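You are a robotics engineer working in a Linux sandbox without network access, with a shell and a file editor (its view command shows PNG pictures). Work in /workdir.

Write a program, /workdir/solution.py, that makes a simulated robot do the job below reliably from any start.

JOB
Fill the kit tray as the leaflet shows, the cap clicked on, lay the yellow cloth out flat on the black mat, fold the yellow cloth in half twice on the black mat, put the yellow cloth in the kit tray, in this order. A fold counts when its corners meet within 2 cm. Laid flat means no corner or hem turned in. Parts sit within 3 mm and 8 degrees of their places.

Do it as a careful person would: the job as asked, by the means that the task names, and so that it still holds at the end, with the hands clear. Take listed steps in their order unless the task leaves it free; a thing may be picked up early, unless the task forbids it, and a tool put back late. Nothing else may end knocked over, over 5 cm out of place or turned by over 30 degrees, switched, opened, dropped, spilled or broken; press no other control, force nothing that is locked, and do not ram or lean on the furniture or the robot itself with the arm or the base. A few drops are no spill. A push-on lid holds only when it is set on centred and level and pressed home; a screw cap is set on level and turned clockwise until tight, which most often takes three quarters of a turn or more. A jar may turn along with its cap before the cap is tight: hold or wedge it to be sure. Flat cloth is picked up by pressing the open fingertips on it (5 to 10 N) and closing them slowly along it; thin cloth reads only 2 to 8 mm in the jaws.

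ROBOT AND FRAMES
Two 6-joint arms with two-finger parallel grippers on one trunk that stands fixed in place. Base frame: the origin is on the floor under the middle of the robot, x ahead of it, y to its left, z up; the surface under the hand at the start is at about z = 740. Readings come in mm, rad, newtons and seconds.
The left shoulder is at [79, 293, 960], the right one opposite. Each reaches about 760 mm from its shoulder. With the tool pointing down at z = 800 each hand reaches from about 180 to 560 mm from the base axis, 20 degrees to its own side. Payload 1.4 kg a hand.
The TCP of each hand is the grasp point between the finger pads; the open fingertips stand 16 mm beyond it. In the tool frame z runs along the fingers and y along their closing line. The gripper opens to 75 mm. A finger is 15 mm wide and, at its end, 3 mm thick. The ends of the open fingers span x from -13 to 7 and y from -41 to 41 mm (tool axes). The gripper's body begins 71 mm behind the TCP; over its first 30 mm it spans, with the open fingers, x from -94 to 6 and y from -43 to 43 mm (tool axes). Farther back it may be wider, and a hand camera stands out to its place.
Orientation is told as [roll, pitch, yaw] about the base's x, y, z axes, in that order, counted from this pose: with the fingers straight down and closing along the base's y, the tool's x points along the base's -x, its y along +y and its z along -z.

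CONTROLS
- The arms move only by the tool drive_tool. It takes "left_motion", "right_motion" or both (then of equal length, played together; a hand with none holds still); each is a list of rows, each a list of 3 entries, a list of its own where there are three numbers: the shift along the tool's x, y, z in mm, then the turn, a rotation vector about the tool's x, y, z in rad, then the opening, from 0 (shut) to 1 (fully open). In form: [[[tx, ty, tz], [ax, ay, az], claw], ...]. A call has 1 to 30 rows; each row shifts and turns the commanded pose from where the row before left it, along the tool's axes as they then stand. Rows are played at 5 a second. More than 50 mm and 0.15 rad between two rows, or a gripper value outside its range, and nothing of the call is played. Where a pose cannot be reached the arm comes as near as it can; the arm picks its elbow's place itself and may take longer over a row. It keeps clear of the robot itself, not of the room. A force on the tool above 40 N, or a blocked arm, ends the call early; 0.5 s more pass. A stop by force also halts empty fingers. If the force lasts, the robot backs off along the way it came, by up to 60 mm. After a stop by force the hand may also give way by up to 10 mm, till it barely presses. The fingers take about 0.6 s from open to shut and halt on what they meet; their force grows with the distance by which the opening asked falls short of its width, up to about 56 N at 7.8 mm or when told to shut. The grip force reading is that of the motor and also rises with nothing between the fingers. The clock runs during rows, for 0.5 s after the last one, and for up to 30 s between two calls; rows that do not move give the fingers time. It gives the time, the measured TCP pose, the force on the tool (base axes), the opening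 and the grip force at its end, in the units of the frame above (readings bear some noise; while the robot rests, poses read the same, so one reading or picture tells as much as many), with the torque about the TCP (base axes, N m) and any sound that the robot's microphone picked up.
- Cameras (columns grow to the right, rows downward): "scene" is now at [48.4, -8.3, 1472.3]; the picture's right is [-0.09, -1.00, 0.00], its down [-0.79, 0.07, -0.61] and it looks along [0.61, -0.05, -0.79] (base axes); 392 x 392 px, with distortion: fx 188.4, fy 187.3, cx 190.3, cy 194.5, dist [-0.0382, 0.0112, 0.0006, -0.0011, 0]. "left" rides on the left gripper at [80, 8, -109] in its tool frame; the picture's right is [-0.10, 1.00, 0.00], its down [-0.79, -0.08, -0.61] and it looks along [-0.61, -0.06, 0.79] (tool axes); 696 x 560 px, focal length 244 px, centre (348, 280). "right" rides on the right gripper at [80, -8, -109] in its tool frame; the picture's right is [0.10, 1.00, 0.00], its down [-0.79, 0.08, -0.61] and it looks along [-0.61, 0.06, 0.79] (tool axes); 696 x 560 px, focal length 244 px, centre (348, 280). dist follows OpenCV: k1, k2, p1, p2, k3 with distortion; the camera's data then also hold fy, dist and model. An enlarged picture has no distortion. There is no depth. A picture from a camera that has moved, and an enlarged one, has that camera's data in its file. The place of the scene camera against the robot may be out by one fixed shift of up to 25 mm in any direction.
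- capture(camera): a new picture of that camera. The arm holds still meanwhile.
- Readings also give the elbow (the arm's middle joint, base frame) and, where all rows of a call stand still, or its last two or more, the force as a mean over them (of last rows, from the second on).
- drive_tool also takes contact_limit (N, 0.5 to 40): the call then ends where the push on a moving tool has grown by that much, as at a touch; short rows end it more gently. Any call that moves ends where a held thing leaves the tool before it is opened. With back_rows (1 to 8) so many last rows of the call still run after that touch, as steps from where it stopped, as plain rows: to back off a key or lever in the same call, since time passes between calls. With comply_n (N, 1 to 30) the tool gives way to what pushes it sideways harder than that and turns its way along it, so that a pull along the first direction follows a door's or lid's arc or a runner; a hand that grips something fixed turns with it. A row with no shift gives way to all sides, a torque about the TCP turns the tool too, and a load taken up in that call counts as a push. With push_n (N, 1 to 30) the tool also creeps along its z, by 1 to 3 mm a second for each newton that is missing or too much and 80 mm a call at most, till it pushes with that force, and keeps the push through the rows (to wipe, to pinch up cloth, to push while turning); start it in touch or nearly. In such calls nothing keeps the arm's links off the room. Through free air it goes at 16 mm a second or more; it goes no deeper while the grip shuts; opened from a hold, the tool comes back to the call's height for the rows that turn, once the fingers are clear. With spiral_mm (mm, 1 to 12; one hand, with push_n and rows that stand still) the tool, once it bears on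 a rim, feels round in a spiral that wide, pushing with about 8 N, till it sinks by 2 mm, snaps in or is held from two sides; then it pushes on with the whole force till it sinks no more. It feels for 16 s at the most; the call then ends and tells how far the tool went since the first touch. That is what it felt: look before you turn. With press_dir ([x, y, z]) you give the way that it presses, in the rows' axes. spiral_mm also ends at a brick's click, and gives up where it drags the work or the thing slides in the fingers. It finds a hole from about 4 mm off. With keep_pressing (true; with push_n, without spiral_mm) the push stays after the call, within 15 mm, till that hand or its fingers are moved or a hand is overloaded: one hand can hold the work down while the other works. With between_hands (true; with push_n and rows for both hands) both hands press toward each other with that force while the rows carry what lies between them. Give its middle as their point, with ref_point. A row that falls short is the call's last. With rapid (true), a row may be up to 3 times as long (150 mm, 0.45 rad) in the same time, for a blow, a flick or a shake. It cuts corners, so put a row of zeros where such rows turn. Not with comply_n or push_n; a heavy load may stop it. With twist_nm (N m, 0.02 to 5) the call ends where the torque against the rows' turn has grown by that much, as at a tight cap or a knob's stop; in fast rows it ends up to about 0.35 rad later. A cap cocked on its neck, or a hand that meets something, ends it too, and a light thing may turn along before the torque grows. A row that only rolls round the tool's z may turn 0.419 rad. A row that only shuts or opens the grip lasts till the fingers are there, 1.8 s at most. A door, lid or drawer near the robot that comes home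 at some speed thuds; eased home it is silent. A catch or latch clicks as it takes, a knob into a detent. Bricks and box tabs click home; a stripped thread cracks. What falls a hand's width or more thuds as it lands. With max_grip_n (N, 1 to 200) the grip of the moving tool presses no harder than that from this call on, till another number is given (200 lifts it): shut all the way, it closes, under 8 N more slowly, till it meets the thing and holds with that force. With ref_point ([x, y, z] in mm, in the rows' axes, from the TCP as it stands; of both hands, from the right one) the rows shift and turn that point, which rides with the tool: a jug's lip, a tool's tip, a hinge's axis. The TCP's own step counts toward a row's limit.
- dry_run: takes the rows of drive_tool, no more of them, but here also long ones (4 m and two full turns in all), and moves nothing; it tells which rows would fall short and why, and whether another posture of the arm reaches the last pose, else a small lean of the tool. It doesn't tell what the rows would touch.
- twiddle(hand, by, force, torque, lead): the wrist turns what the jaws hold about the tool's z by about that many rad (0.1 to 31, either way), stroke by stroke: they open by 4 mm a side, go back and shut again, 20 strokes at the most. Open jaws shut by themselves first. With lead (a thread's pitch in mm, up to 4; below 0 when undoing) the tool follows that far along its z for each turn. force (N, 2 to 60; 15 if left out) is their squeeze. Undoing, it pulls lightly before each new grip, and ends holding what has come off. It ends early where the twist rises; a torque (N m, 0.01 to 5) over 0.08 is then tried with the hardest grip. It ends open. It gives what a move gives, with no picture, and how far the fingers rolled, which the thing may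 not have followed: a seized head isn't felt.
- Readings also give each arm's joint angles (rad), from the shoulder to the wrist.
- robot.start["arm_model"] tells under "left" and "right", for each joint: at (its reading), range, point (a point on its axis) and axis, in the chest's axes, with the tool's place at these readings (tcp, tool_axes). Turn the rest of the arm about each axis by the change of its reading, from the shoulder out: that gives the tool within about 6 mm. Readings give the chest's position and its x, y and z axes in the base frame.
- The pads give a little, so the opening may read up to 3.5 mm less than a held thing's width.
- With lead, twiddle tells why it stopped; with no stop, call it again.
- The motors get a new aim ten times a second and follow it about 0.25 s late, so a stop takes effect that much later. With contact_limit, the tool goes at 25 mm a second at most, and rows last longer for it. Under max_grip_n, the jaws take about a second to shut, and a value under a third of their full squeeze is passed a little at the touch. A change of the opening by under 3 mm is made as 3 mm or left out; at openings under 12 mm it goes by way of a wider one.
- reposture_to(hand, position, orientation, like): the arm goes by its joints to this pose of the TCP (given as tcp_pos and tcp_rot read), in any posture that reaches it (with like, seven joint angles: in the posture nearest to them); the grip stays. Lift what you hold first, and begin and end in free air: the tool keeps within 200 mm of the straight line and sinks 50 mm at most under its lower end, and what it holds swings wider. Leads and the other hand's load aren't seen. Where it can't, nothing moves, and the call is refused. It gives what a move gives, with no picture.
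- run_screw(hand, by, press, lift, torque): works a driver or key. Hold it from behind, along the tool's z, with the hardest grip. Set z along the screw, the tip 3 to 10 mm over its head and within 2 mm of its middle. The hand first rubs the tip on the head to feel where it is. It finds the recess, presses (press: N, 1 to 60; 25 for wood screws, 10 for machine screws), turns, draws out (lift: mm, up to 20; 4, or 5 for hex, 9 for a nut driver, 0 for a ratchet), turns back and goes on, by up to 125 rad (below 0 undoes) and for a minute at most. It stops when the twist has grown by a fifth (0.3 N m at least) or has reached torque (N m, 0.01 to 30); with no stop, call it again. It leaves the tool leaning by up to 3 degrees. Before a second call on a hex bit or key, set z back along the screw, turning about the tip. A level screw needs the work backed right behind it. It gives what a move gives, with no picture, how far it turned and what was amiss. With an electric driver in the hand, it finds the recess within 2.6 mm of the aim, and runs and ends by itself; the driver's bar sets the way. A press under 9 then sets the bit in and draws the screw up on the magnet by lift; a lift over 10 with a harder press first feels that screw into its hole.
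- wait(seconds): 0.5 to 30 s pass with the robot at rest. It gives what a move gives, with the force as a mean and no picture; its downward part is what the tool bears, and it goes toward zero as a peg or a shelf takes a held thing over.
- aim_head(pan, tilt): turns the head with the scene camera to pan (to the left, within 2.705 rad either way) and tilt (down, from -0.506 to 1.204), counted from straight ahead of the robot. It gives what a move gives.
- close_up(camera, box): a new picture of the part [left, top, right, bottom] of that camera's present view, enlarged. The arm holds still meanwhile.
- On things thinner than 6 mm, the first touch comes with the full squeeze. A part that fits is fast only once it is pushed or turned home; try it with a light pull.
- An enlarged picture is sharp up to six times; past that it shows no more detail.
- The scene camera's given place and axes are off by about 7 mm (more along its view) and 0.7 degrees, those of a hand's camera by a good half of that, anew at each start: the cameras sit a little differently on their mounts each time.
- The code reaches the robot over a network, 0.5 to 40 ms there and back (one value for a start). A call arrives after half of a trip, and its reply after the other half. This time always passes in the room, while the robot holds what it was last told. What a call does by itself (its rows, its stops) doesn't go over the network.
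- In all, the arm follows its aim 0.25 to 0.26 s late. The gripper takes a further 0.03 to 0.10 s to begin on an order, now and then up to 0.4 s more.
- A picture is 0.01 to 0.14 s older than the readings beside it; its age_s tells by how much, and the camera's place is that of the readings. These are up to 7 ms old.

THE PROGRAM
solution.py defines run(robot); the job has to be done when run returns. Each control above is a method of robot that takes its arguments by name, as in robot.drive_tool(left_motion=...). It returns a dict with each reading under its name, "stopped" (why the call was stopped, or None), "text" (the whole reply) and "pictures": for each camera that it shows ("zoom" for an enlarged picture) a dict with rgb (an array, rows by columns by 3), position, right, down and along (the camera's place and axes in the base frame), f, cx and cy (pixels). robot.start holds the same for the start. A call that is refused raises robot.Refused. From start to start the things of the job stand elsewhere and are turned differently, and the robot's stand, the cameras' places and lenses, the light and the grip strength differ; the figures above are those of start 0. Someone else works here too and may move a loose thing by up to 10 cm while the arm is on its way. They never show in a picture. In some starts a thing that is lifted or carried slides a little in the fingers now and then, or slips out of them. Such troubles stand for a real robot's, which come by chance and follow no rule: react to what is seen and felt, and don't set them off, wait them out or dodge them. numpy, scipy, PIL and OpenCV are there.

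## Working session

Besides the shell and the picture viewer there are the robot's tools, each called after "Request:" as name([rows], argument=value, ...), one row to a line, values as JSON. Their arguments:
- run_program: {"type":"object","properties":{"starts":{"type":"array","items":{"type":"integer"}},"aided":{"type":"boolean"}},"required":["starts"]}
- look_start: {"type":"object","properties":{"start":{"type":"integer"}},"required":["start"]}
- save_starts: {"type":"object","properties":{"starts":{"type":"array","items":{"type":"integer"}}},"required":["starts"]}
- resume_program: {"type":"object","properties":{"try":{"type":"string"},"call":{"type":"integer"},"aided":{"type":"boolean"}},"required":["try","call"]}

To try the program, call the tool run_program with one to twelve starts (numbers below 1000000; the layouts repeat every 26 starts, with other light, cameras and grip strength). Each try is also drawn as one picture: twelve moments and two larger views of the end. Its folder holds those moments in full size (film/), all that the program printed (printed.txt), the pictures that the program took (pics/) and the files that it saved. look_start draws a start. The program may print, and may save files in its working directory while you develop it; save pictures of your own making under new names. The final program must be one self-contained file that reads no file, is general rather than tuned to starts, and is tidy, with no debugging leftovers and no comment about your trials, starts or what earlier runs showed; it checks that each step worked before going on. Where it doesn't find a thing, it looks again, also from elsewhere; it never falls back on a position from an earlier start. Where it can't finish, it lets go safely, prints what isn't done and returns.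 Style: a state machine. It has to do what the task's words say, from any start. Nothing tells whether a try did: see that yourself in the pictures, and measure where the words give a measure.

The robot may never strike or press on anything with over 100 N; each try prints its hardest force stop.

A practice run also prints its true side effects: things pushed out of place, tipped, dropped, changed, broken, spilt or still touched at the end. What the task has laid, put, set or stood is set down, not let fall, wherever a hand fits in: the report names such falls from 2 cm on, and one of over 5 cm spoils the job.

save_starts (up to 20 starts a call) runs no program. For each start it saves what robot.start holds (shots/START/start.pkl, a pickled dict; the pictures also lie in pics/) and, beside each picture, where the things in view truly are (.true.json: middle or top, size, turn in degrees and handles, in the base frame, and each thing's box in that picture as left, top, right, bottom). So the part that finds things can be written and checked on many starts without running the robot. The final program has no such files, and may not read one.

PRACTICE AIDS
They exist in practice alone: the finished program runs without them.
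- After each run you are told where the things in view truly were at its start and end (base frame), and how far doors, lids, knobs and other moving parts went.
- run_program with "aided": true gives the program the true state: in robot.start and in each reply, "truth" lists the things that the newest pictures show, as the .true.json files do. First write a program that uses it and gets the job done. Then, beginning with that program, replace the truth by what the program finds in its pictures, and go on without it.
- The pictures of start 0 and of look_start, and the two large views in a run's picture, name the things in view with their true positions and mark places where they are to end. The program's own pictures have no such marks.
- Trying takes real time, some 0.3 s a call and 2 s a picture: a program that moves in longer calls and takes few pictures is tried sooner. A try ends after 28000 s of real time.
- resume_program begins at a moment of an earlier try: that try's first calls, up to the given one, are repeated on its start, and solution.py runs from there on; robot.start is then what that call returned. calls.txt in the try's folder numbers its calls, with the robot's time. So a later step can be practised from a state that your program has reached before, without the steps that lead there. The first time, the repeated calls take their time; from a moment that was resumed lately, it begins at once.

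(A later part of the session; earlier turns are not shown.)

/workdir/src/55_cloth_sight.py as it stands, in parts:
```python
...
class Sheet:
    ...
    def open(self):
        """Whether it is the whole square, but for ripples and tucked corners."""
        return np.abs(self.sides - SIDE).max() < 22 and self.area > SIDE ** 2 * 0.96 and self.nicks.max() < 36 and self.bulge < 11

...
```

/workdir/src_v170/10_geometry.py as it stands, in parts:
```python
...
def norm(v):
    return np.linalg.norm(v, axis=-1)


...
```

```bash
cd /workdir; cat src/61_spreading.py
```

```text
# ---------------------------------------------------------------- laying the cloth out

class Grab:
    """Two corners of the cloth's outline, and how likely they are the two ends of one of its hems.

    A hem is about as long as a side, and it is evenly lit up to its edge where a fold is shaded."""

    def __init__(self, outline, left, right, view):
        self.left, self.right = left, right
        self.chord = norm(left.xy - right.xy)
        self.line = (left.xy - right.xy) / self.chord
        arc = min((np.roll(outline, -a.index, 0)[:(b.index - a.index) % len(outline)] for a, b in ((left, right), (right, left))), key=len)
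        pixels = np.array([view.project(at(arc + left_of(unit(np.gradient(arc, axis=0))) * depth, 3))[15:-15] for depth in (4, 14)])
        steps = np.abs(np.diff(np.log(sample(view.gray, pixels) + 1), axis=0))[0, view.sees(pixels).all(0)]
        shading = (steps.sum() + 0.5) / (len(steps) + 5)
        self.worth = expit((260 - self.chord) / 3) * expit(0.65 * np.log(left.belief * right.belief) - np.log(shading + 0.01)
                                                           - abs(len(arc) - SIDE + 5) / 70 - 2.2)
        self.sense = 1 if cross2(self.line, outline.mean(0) - right.xy) > 0 else -1       # the hands move away from the cloth

    def matches(self, ends):
        """Whether it takes the cloth at these two points."""
        return norm(np.array([[self.left.xy], [self.right.xy]]) - ends).min(0).max() < 40


class SpreadHands(ClothHands):
    """Lifts the cloth by its corners until it hangs free, and lays it down again while drawing it along."""

    OPENING = 42.0
    HEM_SPAN = SIDE - 2 * OPENING - 12      # between the fingertips, when they hold the two ends of a hem
    HANG = 290.0
    SINGLE = 3.1                            # a pinch of one layer reads less than this

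    def __init__(self, rig):
        super().__init__(rig)
        self.lanes, self.hints, self.tried = None, [], []

    def free(self, points, margin=8.0):
        """Whether cloth that lies at these points keeps off what stands on the bench."""
        return all((np.abs(frame.local(points)) > half + margin).any(-1).all() for frame, half, _ in self.rig.obstacles.values())

    def lane_paths(self, place, sense, run, span):
        stations = ((run, self.HANG), (run, 195 + 15 * (sense > 0)), (run - 30, 165 + 15 * (sense > 0)), (run - 90, 140), (50, 35), (0, 15))
        return {arm: [at(place.world([sense * (SIDE / 2 - 9 - back), arm.side * span / 2]), height) for back, height in stations]
                for arm in self.rig.arms}

    def lift_paths(self, ends, place, span):
        """Paths from the two ends of the held edge up and round, to span apart over the place; and the turn."""
        held = Frame(ends.mean(0), heading(ends[0] - ends[1]) - np.pi / 2)
        turn, widths = wrap(place.yaw - held.yaw), np.interp(range(6), [-1, 1], [norm(ends[0] - ends[1]), span])
        frames = [Frame(held.xy + (place.xy - held.xy) * share, held.yaw + turn * share) for share in np.linspace(0, 1, 6)]
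        return {arm: [at(frame.world([0, arm.side * width / 2]), height)
                      for frame, width, height in zip(frames, widths, (80, 200, 260, 280, 290, 290))] for arm in self.rig.arms}, turn

    def find_lanes(self):
        """Places on the mat for the flat cloth, best first, each with the way and the run to lay it there."""
        mat, lanes = self.rig.mat, []
        for yaw, x, y in zip(*grid(mat.yaw + np.arange(-1, 2) * np.pi / 2, [-20, 0, 20, 60, 100], [-38, -20, 0, 20, 38])):
            place = Frame(mat.world([x, y]), yaw)
            middles = {arm: place.world([0, arm.side * (SIDE / 2 - 12)]) for arm in self.rig.arms}
            halving = abs(yaw) < 1 and self.plan(middles, dict.fromkeys(middles, place.axes[0]))
            if not halving or not self.free(polygon_samples(place.world(box_corners([SIDE / 2] * 2)), 8, 0)[0]):
                continue
            self.adopt(dict.fromkeys(self.rig.arms, (yaw, hand_axes(yaw, 0.3))))
            for sense, run in itertools.product((1, -1), (330, 280)):
                paths = self.lane_paths(place, sense, run, self.HEM_SPAN)
                if min(path[0][0] for path in paths.values()) > 205:
                    swept = place.world(np.stack(grid(-sense * np.arange(130, run - 90, 20), np.arange(-125, 126, 25)), -1))
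                    cost = self.carry_cost(paths, 0.0, level=True) + halving[0] + np.hypot(x / 20, y / 38) * 0.1 + (x > 20)
                    lanes.append((place, sense, run, cost + 0.2 * (run < 300) + 0.4 * (not self.free(swept))))
        return sorted((lane for lane in lanes if lane[3] < np.inf), key=lambda lane: lane[3])

    def corners_of(self, sheet, views):
        """The corners of the cloth's outline, with what the last move tells about them."""
        corners = [corner for corner in find_corners(sheet.outline, views) if self.rig.mat.local(corner.xy)[0] > -MAT_HALF[0] - 22]
        for corner, (xy, odds) in itertools.product(corners, self.hints):
            xy = sheet.outline[(sheet.outline @ xy).argmax()] if norm(xy) < 2 else xy
            if norm(corner.xy - xy) < 30:
                corner.belief = odds * corner.belief / (1 + (odds - 1) * corner.belief)
        return corners

    def grabs_of(self, sheet, corners, view):
        """The pairs of corners, the most promising first.

        A pair that was tried just now counts for less. So does a tucked corner, since it comes out when it trails."""
        grabs = [Grab(sheet.outline, a, b, view) for a, b in itertools.permutations(corners, 2)
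                 if norm(a.xy - b.xy) > 150 and unit(a.xy - b.xy)[1] > -0.5]
        for grab in grabs:
            grab.worth *= 0.4 ** sum(grab.matches(ends) for ends in self.tried) / self.rig.varied(1.0) ** 2
            for corner in (grab.left, grab.right) if sheet.open else ():
                grab.worth *= np.interp(sheet.nicks[norm(sheet.corners - corner.xy).argmin()], [4, 12], [1, 0.4])
        return sorted(grabs, key=lambda grab: -grab.worth)

    def make_room(self, tip, spot, line):
        """The cost, the left hand's axes while it holds the cloth at tip, and the right hand's way to pinch at spot; or None."""
        left, right = self.rig.arms
        axes, *holding = self.carry_axes(left, tip, 0.0, False)
        costs, yaws, pinches = self.postures(right, spot, line, 0.6, [-1])
        best = cheapest_pair([(0.2 * holding[0], holding[1]), (costs, right.balls(tcp_for(at(spot), pinches), pinches))])
        return best and (best[0], axes[best[1][0]], (yaws[best[1][1]], pinches[best[1][1]]))

    def lane_for(self, ends, sense, span):
        """The cost and the lane for laying the cloth that the hands hold at these ends, or None."""
        for place, _, run, cost in [lane for lane in self.lanes if lane[1] == sense][:16]:
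            lift, turn = self.lift_paths(ends, place, span)
            if (self.carry_cost(self.lane_paths(place, sense, run, span), turn, level=True) < 2.5
                    and self.carry_cost(lift, np.linspace(0, turn, 6)) < 2.5):
                return cost + 0.1 * turn ** 2, (place, sense, run)
        return None

    def plan_grab(self, grab):
        """The cost, the spots and the hands' ways for laying the cloth by these two corners, or None."""
        left, right = self.rig.arms
        spots = {arm: corner.xy + corner.inward * 16 - arm.side * grab.line * self.OPENING / 2
                 for arm, corner in ((left, grab.left), (right, grab.right))}
        first = self.plan({left: spots[left]}, {left: grab.line}, 0.6, {left: -1})
        if first is None:
            return None
        self.adopt(first[1])
        taut = grab.line * np.clip(grab.chord - 205, 0, self.OPENING) / 2
        ends = np.array([spots[left] - taut, spots[right] + taut])
        second = self.make_room(at(ends[0], 12), ends[1], grab.line)
        if second is None:
            return None
        self.adopt({right: second[2]})
        lane = self.lane_for(ends, grab.sense, max(norm(ends[0] - ends[1]), self.HEM_SPAN))
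        return lane and (first[0] + second[0] + lane[0], spots, first[1] | {right: second[2]})

    def best_grab(self, grabs):
        """The most promising of the pairs that the hands can take, with its plan; or None."""
        best = (0.0, None)
        for grab in grabs[:14]:
            plan = grab.worth > best[0] and self.plan_grab(grab)
            if plan and grab.worth / (1 + 0.15 * plan[0]) > best[0]:
                best = (grab.worth / (1 + 0.15 * plan[0]), (grab, *plan[1:]))
        return best[1]

    def take_pair(self, grab, spots, ways):
        """Pinch one corner, lean that hand out of the way and pinch the other; True if both hold."""
        rig, (left, right) = self.rig, self.rig.arms
        axes = ways[right][1]
        aside = right.reach((tcp_for(at(spots[right] - grab.line * 110, 150), axes), axes))
        self.approach({left: spots[left]}, ways, self.OPENING, None if aside is None else {right: aside})
        if not self.take(left, spots[left], -grab.left.inward, self.OPENING):
            return False
        give = np.r_[grab.line, 0] * -np.clip(grab.chord - 205, 0, self.OPENING) / 2
        tip, spot, upright = at(self.tip(left)[:2], 12), spots[right] - give[:2] * 0.6, left.goal
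        room = self.make_room(tip + give, spot, grab.line)
        if room is not None:
            self.follow({left: [(tcp_for(tip, room[1]), room[1])]})
            self.approach({right: spot}, {right: room[2]}, self.OPENING)
            if self.take(right, spot, -grab.right.inward, self.OPENING, give):
                return True
            rig.park(right)
            self.follow({left: [upright]})
        log('   room', room is not None)
        self.spread({left: grab.line}, self.OPENING)
        return False

    def lay_by_pair(self, grab, spots, ways):
        """True if the cloth was lifted by both corners and laid on the mat."""
        rig, (left, right) = self.rig, self.rig.arms
        self.tried.append(np.array([grab.left.xy, grab.right.xy]))
        if not self.take_pair(grab, spots, ways):
            return False
        self.hints, self.tried = [], []
        ends = np.array([self.tip(arm)[:2] for arm in rig.arms])
        span = max(norm(ends[0] - ends[1]), self.HEM_SPAN + 2 * self.OPENING - sum(self.bite.values()))
        found = self.lane_for(ends, grab.sense, span) or self.lane_for(ends, -grab.sense, span)
        if found is None:
            return False
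        place, sense, _ = lane = found[1]
        lift, turn = self.lift_paths(ends, place, span)
        log('   gaps', left.gap, right.gap, 'width', round(norm(ends[0] - ends[1])), 'span', round(span), 'turn', round(turn, 2), 'lane', rig.mat.local(place.xy), round(place.yaw, 2), lane[1:], list(self.bite.values()))
        self.carry({arm: path[:1] for arm, path in lift.items()})
        self.carry({arm: path[1:] for arm, path in lift.items()}, turn)
        paths = self.lane_paths(*lane, span)
        self.carry({arm: path[:1] for arm, path in paths.items()})
        self.carry({arm: path[1:] for arm, path in paths.items()}, level=True)
        kept, odds = self.holds(*spots), [2.0 if arm.gap < self.SINGLE else 0.4 for arm in rig.arms]
        self.spread({arm: place.axes[1] * arm.side for arm in spots}, self.OPENING)
        self.tried = [place.world([[sense * SIDE / 2, arm.side * (span / 2 + self.OPENING + 6)] for arm in rig.arms])]
        self.hints = [*zip(self.tried[0], odds), (-sense * place.axes[0], 2.0)]
        return kept

    def plan_tow(self, grab):
        """The corner and the plan for drawing the cloth along the bench until both hands reach this pair; or None."""
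        mat, options = self.rig.mat, []
        for (corner, other), arm, sense in itertools.product(itertools.permutations([grab.left, grab.right]), self.rig.arms, (1, -1)):
            middle, line = mat.world([-20, 10]), unit(corner.xy - other.xy)
            way, spot = unit(middle - other.xy), corner.xy + corner.inward * 16 - line * self.OPENING / 2
            end = middle + way * 95
            plan = way @ line > 0.2 and (end - spot) @ way > 50 and self.plan({arm: spot}, {arm: line}, 0.8, {arm: sense})
            if plan:
                self.adopt(plan[1])
                path = [at(spot, 50), at((spot + end) / 2, 60), at(end, 15)]
                turn = wrap(heading(way) + sense * np.pi / 2 - plan[1][arm][0])
                cost = plan[0] + self.carry_cost({arm: path}, np.linspace(0, turn, 3), level=True) - way @ line
                options.append((cost, corner, arm, spot, plan[1], path, turn))
        best = min(options, key=lambda option: option[0], default=(np.inf,))
        return best[1:] if best[0] < np.inf else None

    def tow(self, corner, arm, spot, ways, path, turn):
        """True if the cloth was drawn along the bench by the corner."""
        self.approach({arm: spot}, ways, self.OPENING)
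        if not self.take(arm, spot, -corner.inward, self.OPENING):
            return False
        log('   tow gap', arm.gap, arm.name, 'turn', round(turn, 2), self.rig.mat.local(np.array(path)[[0, -1]]).round())
        way = unit(path[-1][:2] - spot)
        self.carry({arm: [self.tip(arm) + UP * 40, *path[1:]]}, turn + ways[arm][0] - self.yaw[arm], level=True)
        kept, odds = self.holds(arm), 3.0 if arm.gap < self.SINGLE else 0.5
        self.spread({arm: way}, self.OPENING)
        self.hints, self.tried = [(path[-1][:2] + way * self.OPENING, odds)], []
        return kept

    def plan_trail(self, corner):
        """The corner and the plan for lifting the cloth by it and drawing it out where both hands reach it; or None."""
        mat, options = self.rig.mat, []
        spot = corner.xy + corner.inward * (13 + self.OPENING / 2)
        for arm, sense in itertools.product(self.rig.arms, (1, -1)):
            plan = self.plan({arm: spot}, {arm: corner.inward}, 0.8, {arm: sense})
            if plan is None:
                continue
            self.adopt(plan[1])
            lines = []
            for x, y, way in zip(*grid([-60, -20, 20, 60], [-30, 0, 30, 60], np.arange(16) * np.pi / 8)):
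                lane = Frame(mat.world([x, y]), way)
                strip = lane.world(np.stack(grid(np.arange(-190, 171, 30), [-70, 0, 70]), -1))
                if self.free(strip, 20) and mat.local(strip)[:, 0].min() > -165 and strip[:, 0].min() > 200:
                    lines.append((norm(lane.xy - [400, 0]) / 300 + 0.6 * np.cos(way) ** 2, lane))
            for cost, lane in sorted(lines, key=lambda line: line[0])[:24]:
                path = [at(lane.world([along, 0]), height) for along, height in ((-190, 335), (-175, 300), (100, 35), (140, 15))]
                turn = wrap(lane.yaw + sense * np.pi / 2 - plan[1][arm][0] + np.pi)
                options.append((cost + plan[0] + self.carry_cost({arm: path}, turn, level=True), corner, arm, spot, plan[1], path, turn))
        best = min(options, key=lambda option: option[0], default=(np.inf,))
        return best[1:] if best[0] < np.inf else None

    def trail(self, corner, arm, spot, ways, path, turn):
        """True if the cloth was lifted by the corner and drawn out behind it."""
        self.approach({arm: spot}, ways, self.OPENING)
        if not self.take(arm, spot, -corner.inward, self.OPENING):
            return False
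        start, way = self.tip(arm), unit(path[-1] - path[0] - UP * (path[-1] - path[0])[2])[:2]
        log('   gap', arm.gap, arm.name, 'turn', round(turn, 2), self.rig.mat.local(np.array(path)[[0, -1]]).round())
        self.carry({arm: [start + UP * 70, at(start + (path[0] - start) * 0.3, 280), path[0]]}, turn + ways[arm][0] - self.yaw[arm])
        self.carry({arm: path[1:]}, level=True)
        kept, odds = self.holds(arm), 3.0 if arm.gap < self.SINGLE else 0.5
        self.spread({arm: way}, self.OPENING)
        self.hints, self.tried = [(path[-1][:2] + way * (self.OPENING + 10), odds), (-way, 4.0)], []
        return kept

    def plan_stroke(self, starts, ends):
        """The cost, the tracks and the axes for drawing two points of the cloth to their ends, or None."""
        count, plans = int(norm(ends - starts).max() / 12) + 3, []
        for arms in (self.rig.arms, self.rig.arms[::-1]):
            tracks = {arm: np.linspace(start, end, count) for arm, start, end in zip(arms, starts, ends)}
            plan = self.shove_plan(tracks, 0.0)
            if plan is not None:
                plans.append((plan[0], tracks, plan[1]))
        return min(plans, key=lambda plan: plan[0], default=None)

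    def plan_roll(self, sheet, k):
        """A stroke that rolls out a tucked corner: pressed behind its flap, the cloth is drawn away from it."""
        inward, nick = unit(sheet.centre - sheet.corners[k]), sheet.nicks[k]
        shift = inward * (20 + 2 * nick)
        if self.rig.mat.local(sheet.corners + shift)[:, 0].min() < -MAT_HALF[0] - 22 or not self.free(sheet.outline + shift, 0):
            return None
        for depth, aside in ((290, 0), (255, 0), (230, 60), (230, -60), (190, 100), (190, -100)):
            starts = sheet.corners[k] + np.array([inward * (2 * nick + 15), inward * depth + left_of(inward) * aside])
            plan = self.plan_stroke(starts, starts + shift)
            if plan is not None:
                return plan
        return None

    def fetch(self, spot):
        """True if the cloth was pinched at this spot and set down on the mat."""
        plans = [self.plan({arm: spot}, {arm: left_of(unit(spot - arm.base))}, 1.0) for arm in self.rig.arms]
        if not any(plans):
            return False
        ways = min(filter(None, plans), key=lambda plan: plan[0])[1]
        spots = dict.fromkeys(ways, spot)
        self.approach(spots, ways, self.OPENING)
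        held = self.pinch(spots, self.OPENING)
        self.carry(dict.fromkeys(ways, [at(spot, 60), at(spot + (self.rig.mat.xy - spot) * 0.3, 220)]))
        self.let_go()
        return held

    def plan_smoothing(self, sheet, place):
        """A stroke on two opposite corners that presses them down, squares the cloth up and takes it towards the place."""
        yaw = sheet.frame.yaw + np.clip(wrap(4 * (place.yaw - sheet.frame.yaw)) / 4, -0.25, 0.25)
        aims = Frame(place.xy, yaw).world(box_corners([SIDE / 2 + 2] * 2))
        inward = unit(sheet.centre - sheet.corners)
        needs = np.maximum(sheet.nicks[:2], sheet.nicks[2:]) - sheet.diagonals / 3
        for depth, k in itertools.product((20, 45, 80), np.argsort(-needs)):
            plan = self.plan_stroke((sheet.corners + inward * depth)[k::2], (aims + unit(place.xy - aims) * depth)[k::2])
            if plan is not None:
                return plan
        return None
```

```bash
cd /workdir; ls -d runs/*_start8 runs/*_start34; for d in runs/*_start8; do echo $d; grep -A3 "^cap" $d/log.txt | head -8 | cut -c1-100; done; python3 -c "
import cv2,glob,numpy as np,json
fs=sorted(glob.glob('runs/170_start34/pics/*.png'))
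sel=[f for f in fs if 55<int(f.split('/')[-1][:3])<72][:12]
ims=[cv2.resize(cv2.imread(f),(300,300)) for f in sel]
cv2.imwrite('view/a.png',np.vstack([np.hstack(ims[:6]),np.hstack(ims[6:12])]))
for t in json.load(open(glob.glob('shots/8/pics/*scene.true.json')[0])):
    if t['name'] in ('spray cap','yellow cloth'): print({k:v for k,v in t.items() if k in('name','centre','own_corners','size')})
"
```

```text
runs/028_start8
runs/170_start34
runs/028_start8Traceback (most recent call last):
  File "<string>", line 8, in <module>
    if t['name'] in ('spray cap','yellow cloth'): print({k:v for k,v in t.items() if k in('name','centre','own_corners','size')})
       ~^^^^^^^^
TypeError: string indices must be integers, not 'str'
```

View /workdir/view/a.png

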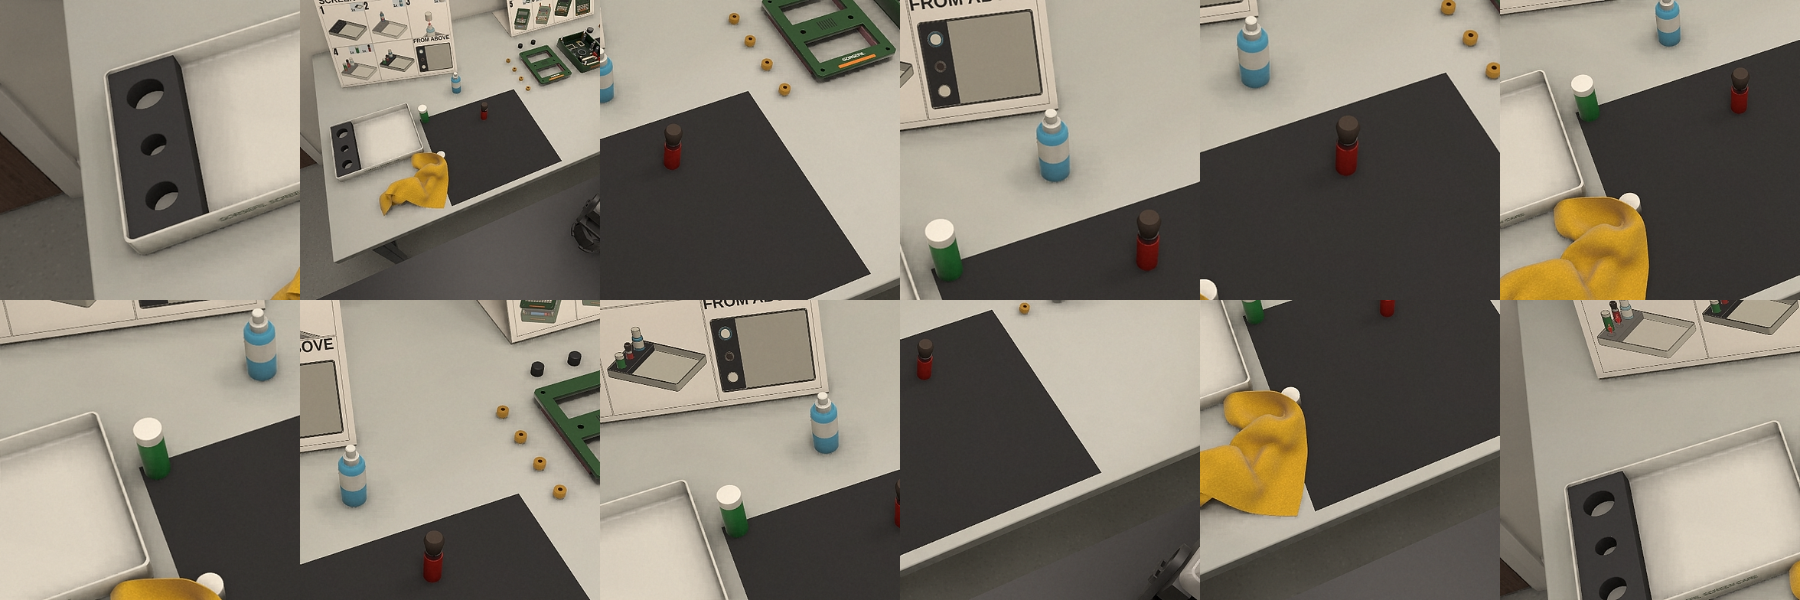

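```bash
cd /workdir; python3 -c "
import json,glob,numpy as np
np.set_printoptions(precision=0,suppress=True)
for n in range(26):
    T={}
    for f in glob.glob(f'shots/{n}/pics/*.true.json'):
        d=json.load(open(f)); d=d['things'] if isinstance(d,dict) and 'things' in d else d
        if isinstance(d,dict): print(d.keys()); break
        for t in d:
            if 'centre' in t: T[t['name']]=t
    c=T.get('yellow cloth')
    if n==8: print(c, T.get('spray cap'))
    print(n,[(k.split()[1],int(np.linalg.norm(np.array(T[k]['centre'][:2])-c['centre'][:2]))) for k in ('spray cap','swab tube','dust brush','screen spray') if k in T and np.linalg.norm(np.array(T[k]['centre'][:2])-c['centre'][:2])<215], 'cap' if 'spray cap' not in T else '', end='; ')
"
```

```text
0 [] ; 1 [] ; 2 [('brush', 196)] ; 3 [] ; 4 [] ; 5 [('spray', 191)] ; 6 [('spray', 186)] ; 7 [('spray', 137)] ; {'name': 'yellow cloth', 'centre': [354.0, 11.0, 758.0], 'corners': [[270.0, -38.0, 741.0], [395.0, -83.0, 778.0], [449.0, 2.0, 745.0], [311.0, 114.0, 741.0]], 'top_z': 795.0, 'own_corners': [[311.0, 114.0, 741.0], [366.0, 36.0, 741.0], [449.0, 2.0, 745.0], [270.0, -38.0, 741.0]], 'lies_open': 0.3, 'box': [249, 175, 371, 279]} {'name': 'spray cap', 'centre': [413.0, -80.0, 753.0], 'size': [25.0, 25.0, 26.0], 'yaw': 53.0, 'tilt': 0, 'foot_top_z': [740.0, 765.0], 'box': [253, 264, 265, 274]}
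8 [('cap', 108)] ; 9 [] ; 10 [] ; 11 [] ; 12 [] ; 13 [('spray', 136)] ; 14 [] ; 15 [] ; 16 [] ; 17 [] ; 18 [] ; 19 [] ; 20 [] ; 21 [] ; 22 [('cap', 194)] ; 23 [] ; 24 [('cap', 201)] ; 25 [] ; 
```

```bash
cd /workdir; sed -n '/^def fit_contour/,/^def /p' src/10_geometry.py | head -60; sed -n '/^class View/,/^def /p' src/10_geometry.py | head -70
```

```text
def fit_contour(view, image, contour, sigma, reach, accept):
    """The values x, near zero, for which contour(x) lies where the image rises outwards, and the share that fits.

    The search begins reach mm to either side of the contour."""
    x = np.zeros(len(sigma))
    scale = view.f / norm(contour(x)[0].mean(0) - view.position)
    reach, finest = reach * scale, max(2.0, 0.8 * scale)
    while True:
        reach = max(reach, finest)
        pixels, normals = pixel_normals(view, *contour(x))
        hits, good = find_steps(image, pixels, normals, reach, accept)
        seen = view.sees(pixels, 4)
        good &= seen & view.sees(hits, 4)

        def misfit(values):
            return np.sum((view.project(contour(values)[0][good]) - hits[good]) * normals[good], -1)

        x = robust_fit(misfit, x, sigma, reach / 5, noise=finest / 2)[0]
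        if reach <= finest:
            return x, np.sum(np.abs(misfit(x)) < finest / 2) / max(seen.sum(), len(seen) / 3)
        reach /= 2


def find_mat(view):
class View:
    """A picture with its camera's pose, and a mask of what the robot hides in it."""

    def __init__(self, picture):
        self.rgb = np.asarray(picture["rgb"], np.float32)
        self.gray = self.rgb.mean(2)
        self.f = float(picture["f"])
        self.centre = np.array([picture["cx"], picture["cy"]]) - 0.5
        self.position = np.array(picture["position"], float)
        axes = np.array([picture["right"], picture["down"], picture["along"]], float).T
        self.axes = Rotation.from_matrix(axes).as_matrix()
        self.hidden = np.zeros(self.gray.shape, np.uint8)

    def balanced(self):
        """The picture without its colour cast."""
        rgb = self.rgb[::4, ::4].reshape(-1, 3) + 1
        plain = rgb[np.ptp(rgb, axis=1) < 0.35 * rgb.max(1)]
        cast = np.median(plain / plain.mean(1, keepdims=True), 0) if len(plain) > len(rgb) / 5 else 1.0
        return (self.rgb / cast).astype(np.float32)

    def project(self, points, pose=None):
        position, axes = pose or (self.position, self.axes)
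        local = (np.asarray(points, float) - position) @ axes
        return self.centre + self.f * local[..., :2] / np.maximum(local[..., 2:], 1.0)

    def rays(self, pixels):
        flat = (np.asarray(pixels, float) - self.centre) / self.f
        return unit(np.concatenate([flat, np.ones_like(flat[..., :1])], -1) @ self.axes.T)

    def on_table(self, pixels, height=0.0):
        rays = self.rays(pixels)
        length = (TABLE_Z + height - self.position[2]) / np.minimum(rays[..., 2], -1e-3)
        return (self.position + rays * length[..., None])[..., :2]

    def sees(self, pixels, border=2):
        rows, columns = self.gray.shape
        u, v = np.rint(np.moveaxis(np.clip(pixels, -9, 9999), -1, 0)).astype(int)
        inside = (u >= border) & (v >= border) & (u < columns - border) & (v < rows - border)
        return inside & (self.hidden[np.clip(v, 0, rows - 1), np.clip(u, 0, columns - 1)] == 0)

    def hide(self, points, margin=0):
        """Mask the convex hull of these points."""
        pixels = np.clip(self.project(points), -4000, 4000)
        hull = cv2.convexHull(np.rint(pixels).astype(np.int32))
        cv2.fillConvexPoly(self.hidden, hull, 1)
        if margin >= 1:
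            cv2.polylines(self.hidden, [hull], True, 1, int(2 * margin))


def sample(image, pixels):
```

```bash
cd /workdir; for d in runs/16[5-9]_* runs/170_start41 runs/170_start98; do if grep -q "  out " $d/log.txt; then echo $d; grep -h "  laid\|  pinned\|  slip near\|  down near\|  out \|^   over\|^   down \[" $d/log.txt | cut -c1-150; grep -A3 "STATE inspect" $d/log.txt | grep truth | cut -c1-170; fi; done
```

```text
runs/166_start52
    laid near [-2, -1, 1] [-6, 1, 3] far [-1, 5, 1] [1, 7, 3] tip [18, -115, 4] max 257
    pinned near [0, 5, 1] [-4, 9, 2] far [0, 5, 1] [2, 6, 3] tip [35, -111, 4] max 256
    slip near [4, 10, 3] [2, 11, 5] far [0, 4, 1] [2, 6, 3] tip [24, -35, 8] max 250
    down near [-4, 15, 8] [6, 3, 8] far [0, 4, 1] [2, 6, 3] tip [-28, -32, 12] max 16
    out near [-4, 15, 6] [6, 8, 4] far [0, 4, 1] [2, 5, 3] tip [-4, -40, 52] max 13
    slip near [12, -5, 18] [18, -4, 13] far [-131, -13, 26] [-122, -1, 10] tip [32, -21, 10] max 21
   over [[127, 278, 183], [118, 279, 192], [127, 286, 172], [126, 284, 176]] top 211.0 open 0.13 pairs [5, 9, 13, 14, 19, 23]
   down [[180, 232, 24], [171, 232, 33], [177, 239, 12], [179, 238, 17]] top 52.0 open 0.23 pairs [5, 9, 13, 14, 19, 23]
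  truth [[185, 232, 16], [179, 232, 20], [167, 233, 5], [187, 240, 10]] top 28.0 open 0.24 pairs [7, 10, 15, 19, 21, 22]
runs/167_start53
    laid near [-6, -5, 1] [-4, -6, 3] far [-3, 4, 1] [-2, 4, 3] tip [17, -116, 3] max 254
    pinned near [-6, -5, 1] [-4, -6, 3] far [-3, 4, 1] [-2, 4, 3] tip [33, -110, 6] max 254
    slip near [-7, -7, 7] [-3, -9, 16] far [-3, 4, 2] [-2, 4, 4] tip [23, -35, 8] max 255
    down near [0, 4, 13] [-2, -8, 13] far [-6, 5, 3] [-5, 5, 5] tip [-27, -33, 11] max 17
    out near [-1, 8, 5] [6, -6, 3] far [-4, 3, 1] [-3, 4, 3] tip [-3, -42, 53] max 16
    slip near [25, -20, 17] [24, -21, 17] far [-109, -23, 19] [-115, -34, 31] tip [33, -23, 8] max 22
    slip near [62, -1, 3] [68, -6, 2] far [-42, -6, 1] [-39, 0, 3] tip [33, -23, 7] max 13
    slip near [43, 15, 8] [60, 23, 4] far [-82, 25, 7] [-77, 24, 3] tip [32, -22, 10] max 24
    slip near [91, 16, 6] [108, 15, 4] far [-33, 20, 6] [-30, 16, 3] tip [32, -21, 10] max 21
runs/169_start43
    laid near [-5, -1, 1] [-6, 2, 3] far [-5, 8, 1] [-4, 9, 2] tip [19, -109, 18] max 252
    pinned near [-6, 1, 1] [-7, 4, 2] far [-5, 8, 1] [-4, 9, 2] tip [43, -109, 5] max 254
    slip near [-2, 4, 3] [-5, 5, 7] far [-5, 8, 1] [-4, 9, 2] tip [22, -25, 7] max 252
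    down near [-2, 13, 9] [2, -1, 3] far [-4, 7, 1] [-2, 8, 2] tip [-26, -25, 12] max 16
    out near [-4, 14, 5] [3, 7, 4] far [-4, 7, 1] [-2, 8, 2] tip [0, -31, 56] max 9
    slip near [7, -3, 19] [10, -3, 15] far [-132, -9, 26] [-122, -3, 12] tip [36, -23, 9] max 18
   over [[112, 290, 190], [116, 286, 187], [120, 283, 183], [111, 285, 199]] top 224.0 open 0.15 pairs [6, 6, 10, 13, 13, 18]
   down [[63, 346, 28], [67, 343, 25], [72, 340, 21], [62, 341, 37]] top 62.0 open 0.23 pairs [6, 7, 10, 13, 13, 19]
  truth [[60, 352, 9], [63, 349, 6], [64, 344, 5], [57, 346, 10]] top 21.0 open 0.27 pairs [5, 5, 7, 8, 9, 10]
runs/170_start41
    laid near [1, 3, 6] [10, 2, 6] far [3, 2, 1] [15, -15, 4] tip [18, -109, 16] max 264
    pinned near [1, 1, 6] [10, 2, 6] far [2, 3, 1] [15, -15, 4] tip [37, -104, 6] max 265
    slip near [2, 4, 13] [14, 7, 11] far [2, 3, 1] [15, -15, 4] tip [25, -25, 8] max 264
    down near [1, 6, 11] [-8, 8, 7] far [4, 2, 2] [11, -17, 2] tip [-26, -24, 11] max 32
    out near [3, 4, 17] [-13, 12, 13] far [0, 2, 1] [7, -16, 1] tip [5, -28, 66] max 36
    slip near [13, -1, 19] [11, -12, 18] far [-104, -2, 1] [-121, -24, 32] tip [36, -24, 10] max 42
   over [[121, 293, 164], [113, 282, 183], [126, 286, 182], [103, 279, 198]] top 217.0 open 0.16 pairs [14, 18, 20, 23, 29, 41]
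   down [[175, 246, 6], [172, 235, 27], [185, 240, 28], [162, 232, 42]] top 60.0 open 0.24 pairs [14, 18, 24, 25, 28, 41]
  truth [[195, 257, 5], [166, 230, 5], [183, 234, 7], [168, 233, 8]] top 32.0 open 0.26 pairs [5, 15, 18, 26, 36, 40]
runs/170_start98
    laid near [-7, 1, 1] [-10, -2, 1] far [-15, -5, 8] [-3, 8, 5] tip [17, -107, 17] max 257
    pinned near [-7, -6, 1] [-10, -9, 1] far [-15, -5, 8] [-3, 8, 5] tip [37, -104, 7] max 258
    slip near [-5, -3, 12] [-8, 1, 10] far [-15, -5, 8] [-3, 8, 5] tip [21, -26, 6] max 256
    down near [-3, 1, 13] [-1, 9, 18] far [-19, -7, 2] [-5, 8, 1] tip [-26, -24, 11] max 29
    out near [3, 5, 5] [-3, 15, 4] far [-19, -7, 3] [-3, 8, 2] tip [2, -29, 58] max 27
    slip near [27, 10, 6] [29, 10, 9] far [-94, 14, 7] [-82, -9, 3] tip [32, -20, 10] max 26
   over [[139, 279, 173], [140, 278, 174], [143, 280, 178], [148, 303, 173]] top 218.0 open 0.16 pairs [2, 5, 6, 24, 26, 26]
   down [[104, 218, 10], [105, 217, 12], [105, 220, 14], [110, 242, 7]] top 50.0 open 0.23 pairs [2, 4, 5, 24, 25, 26]
  truth [[111, 213, 5], [112, 212, 10], [110, 213, 11], [113, 238, 7]] top 31.0 open 0.25 pairs [2, 5, 6, 25, 25, 26]
```

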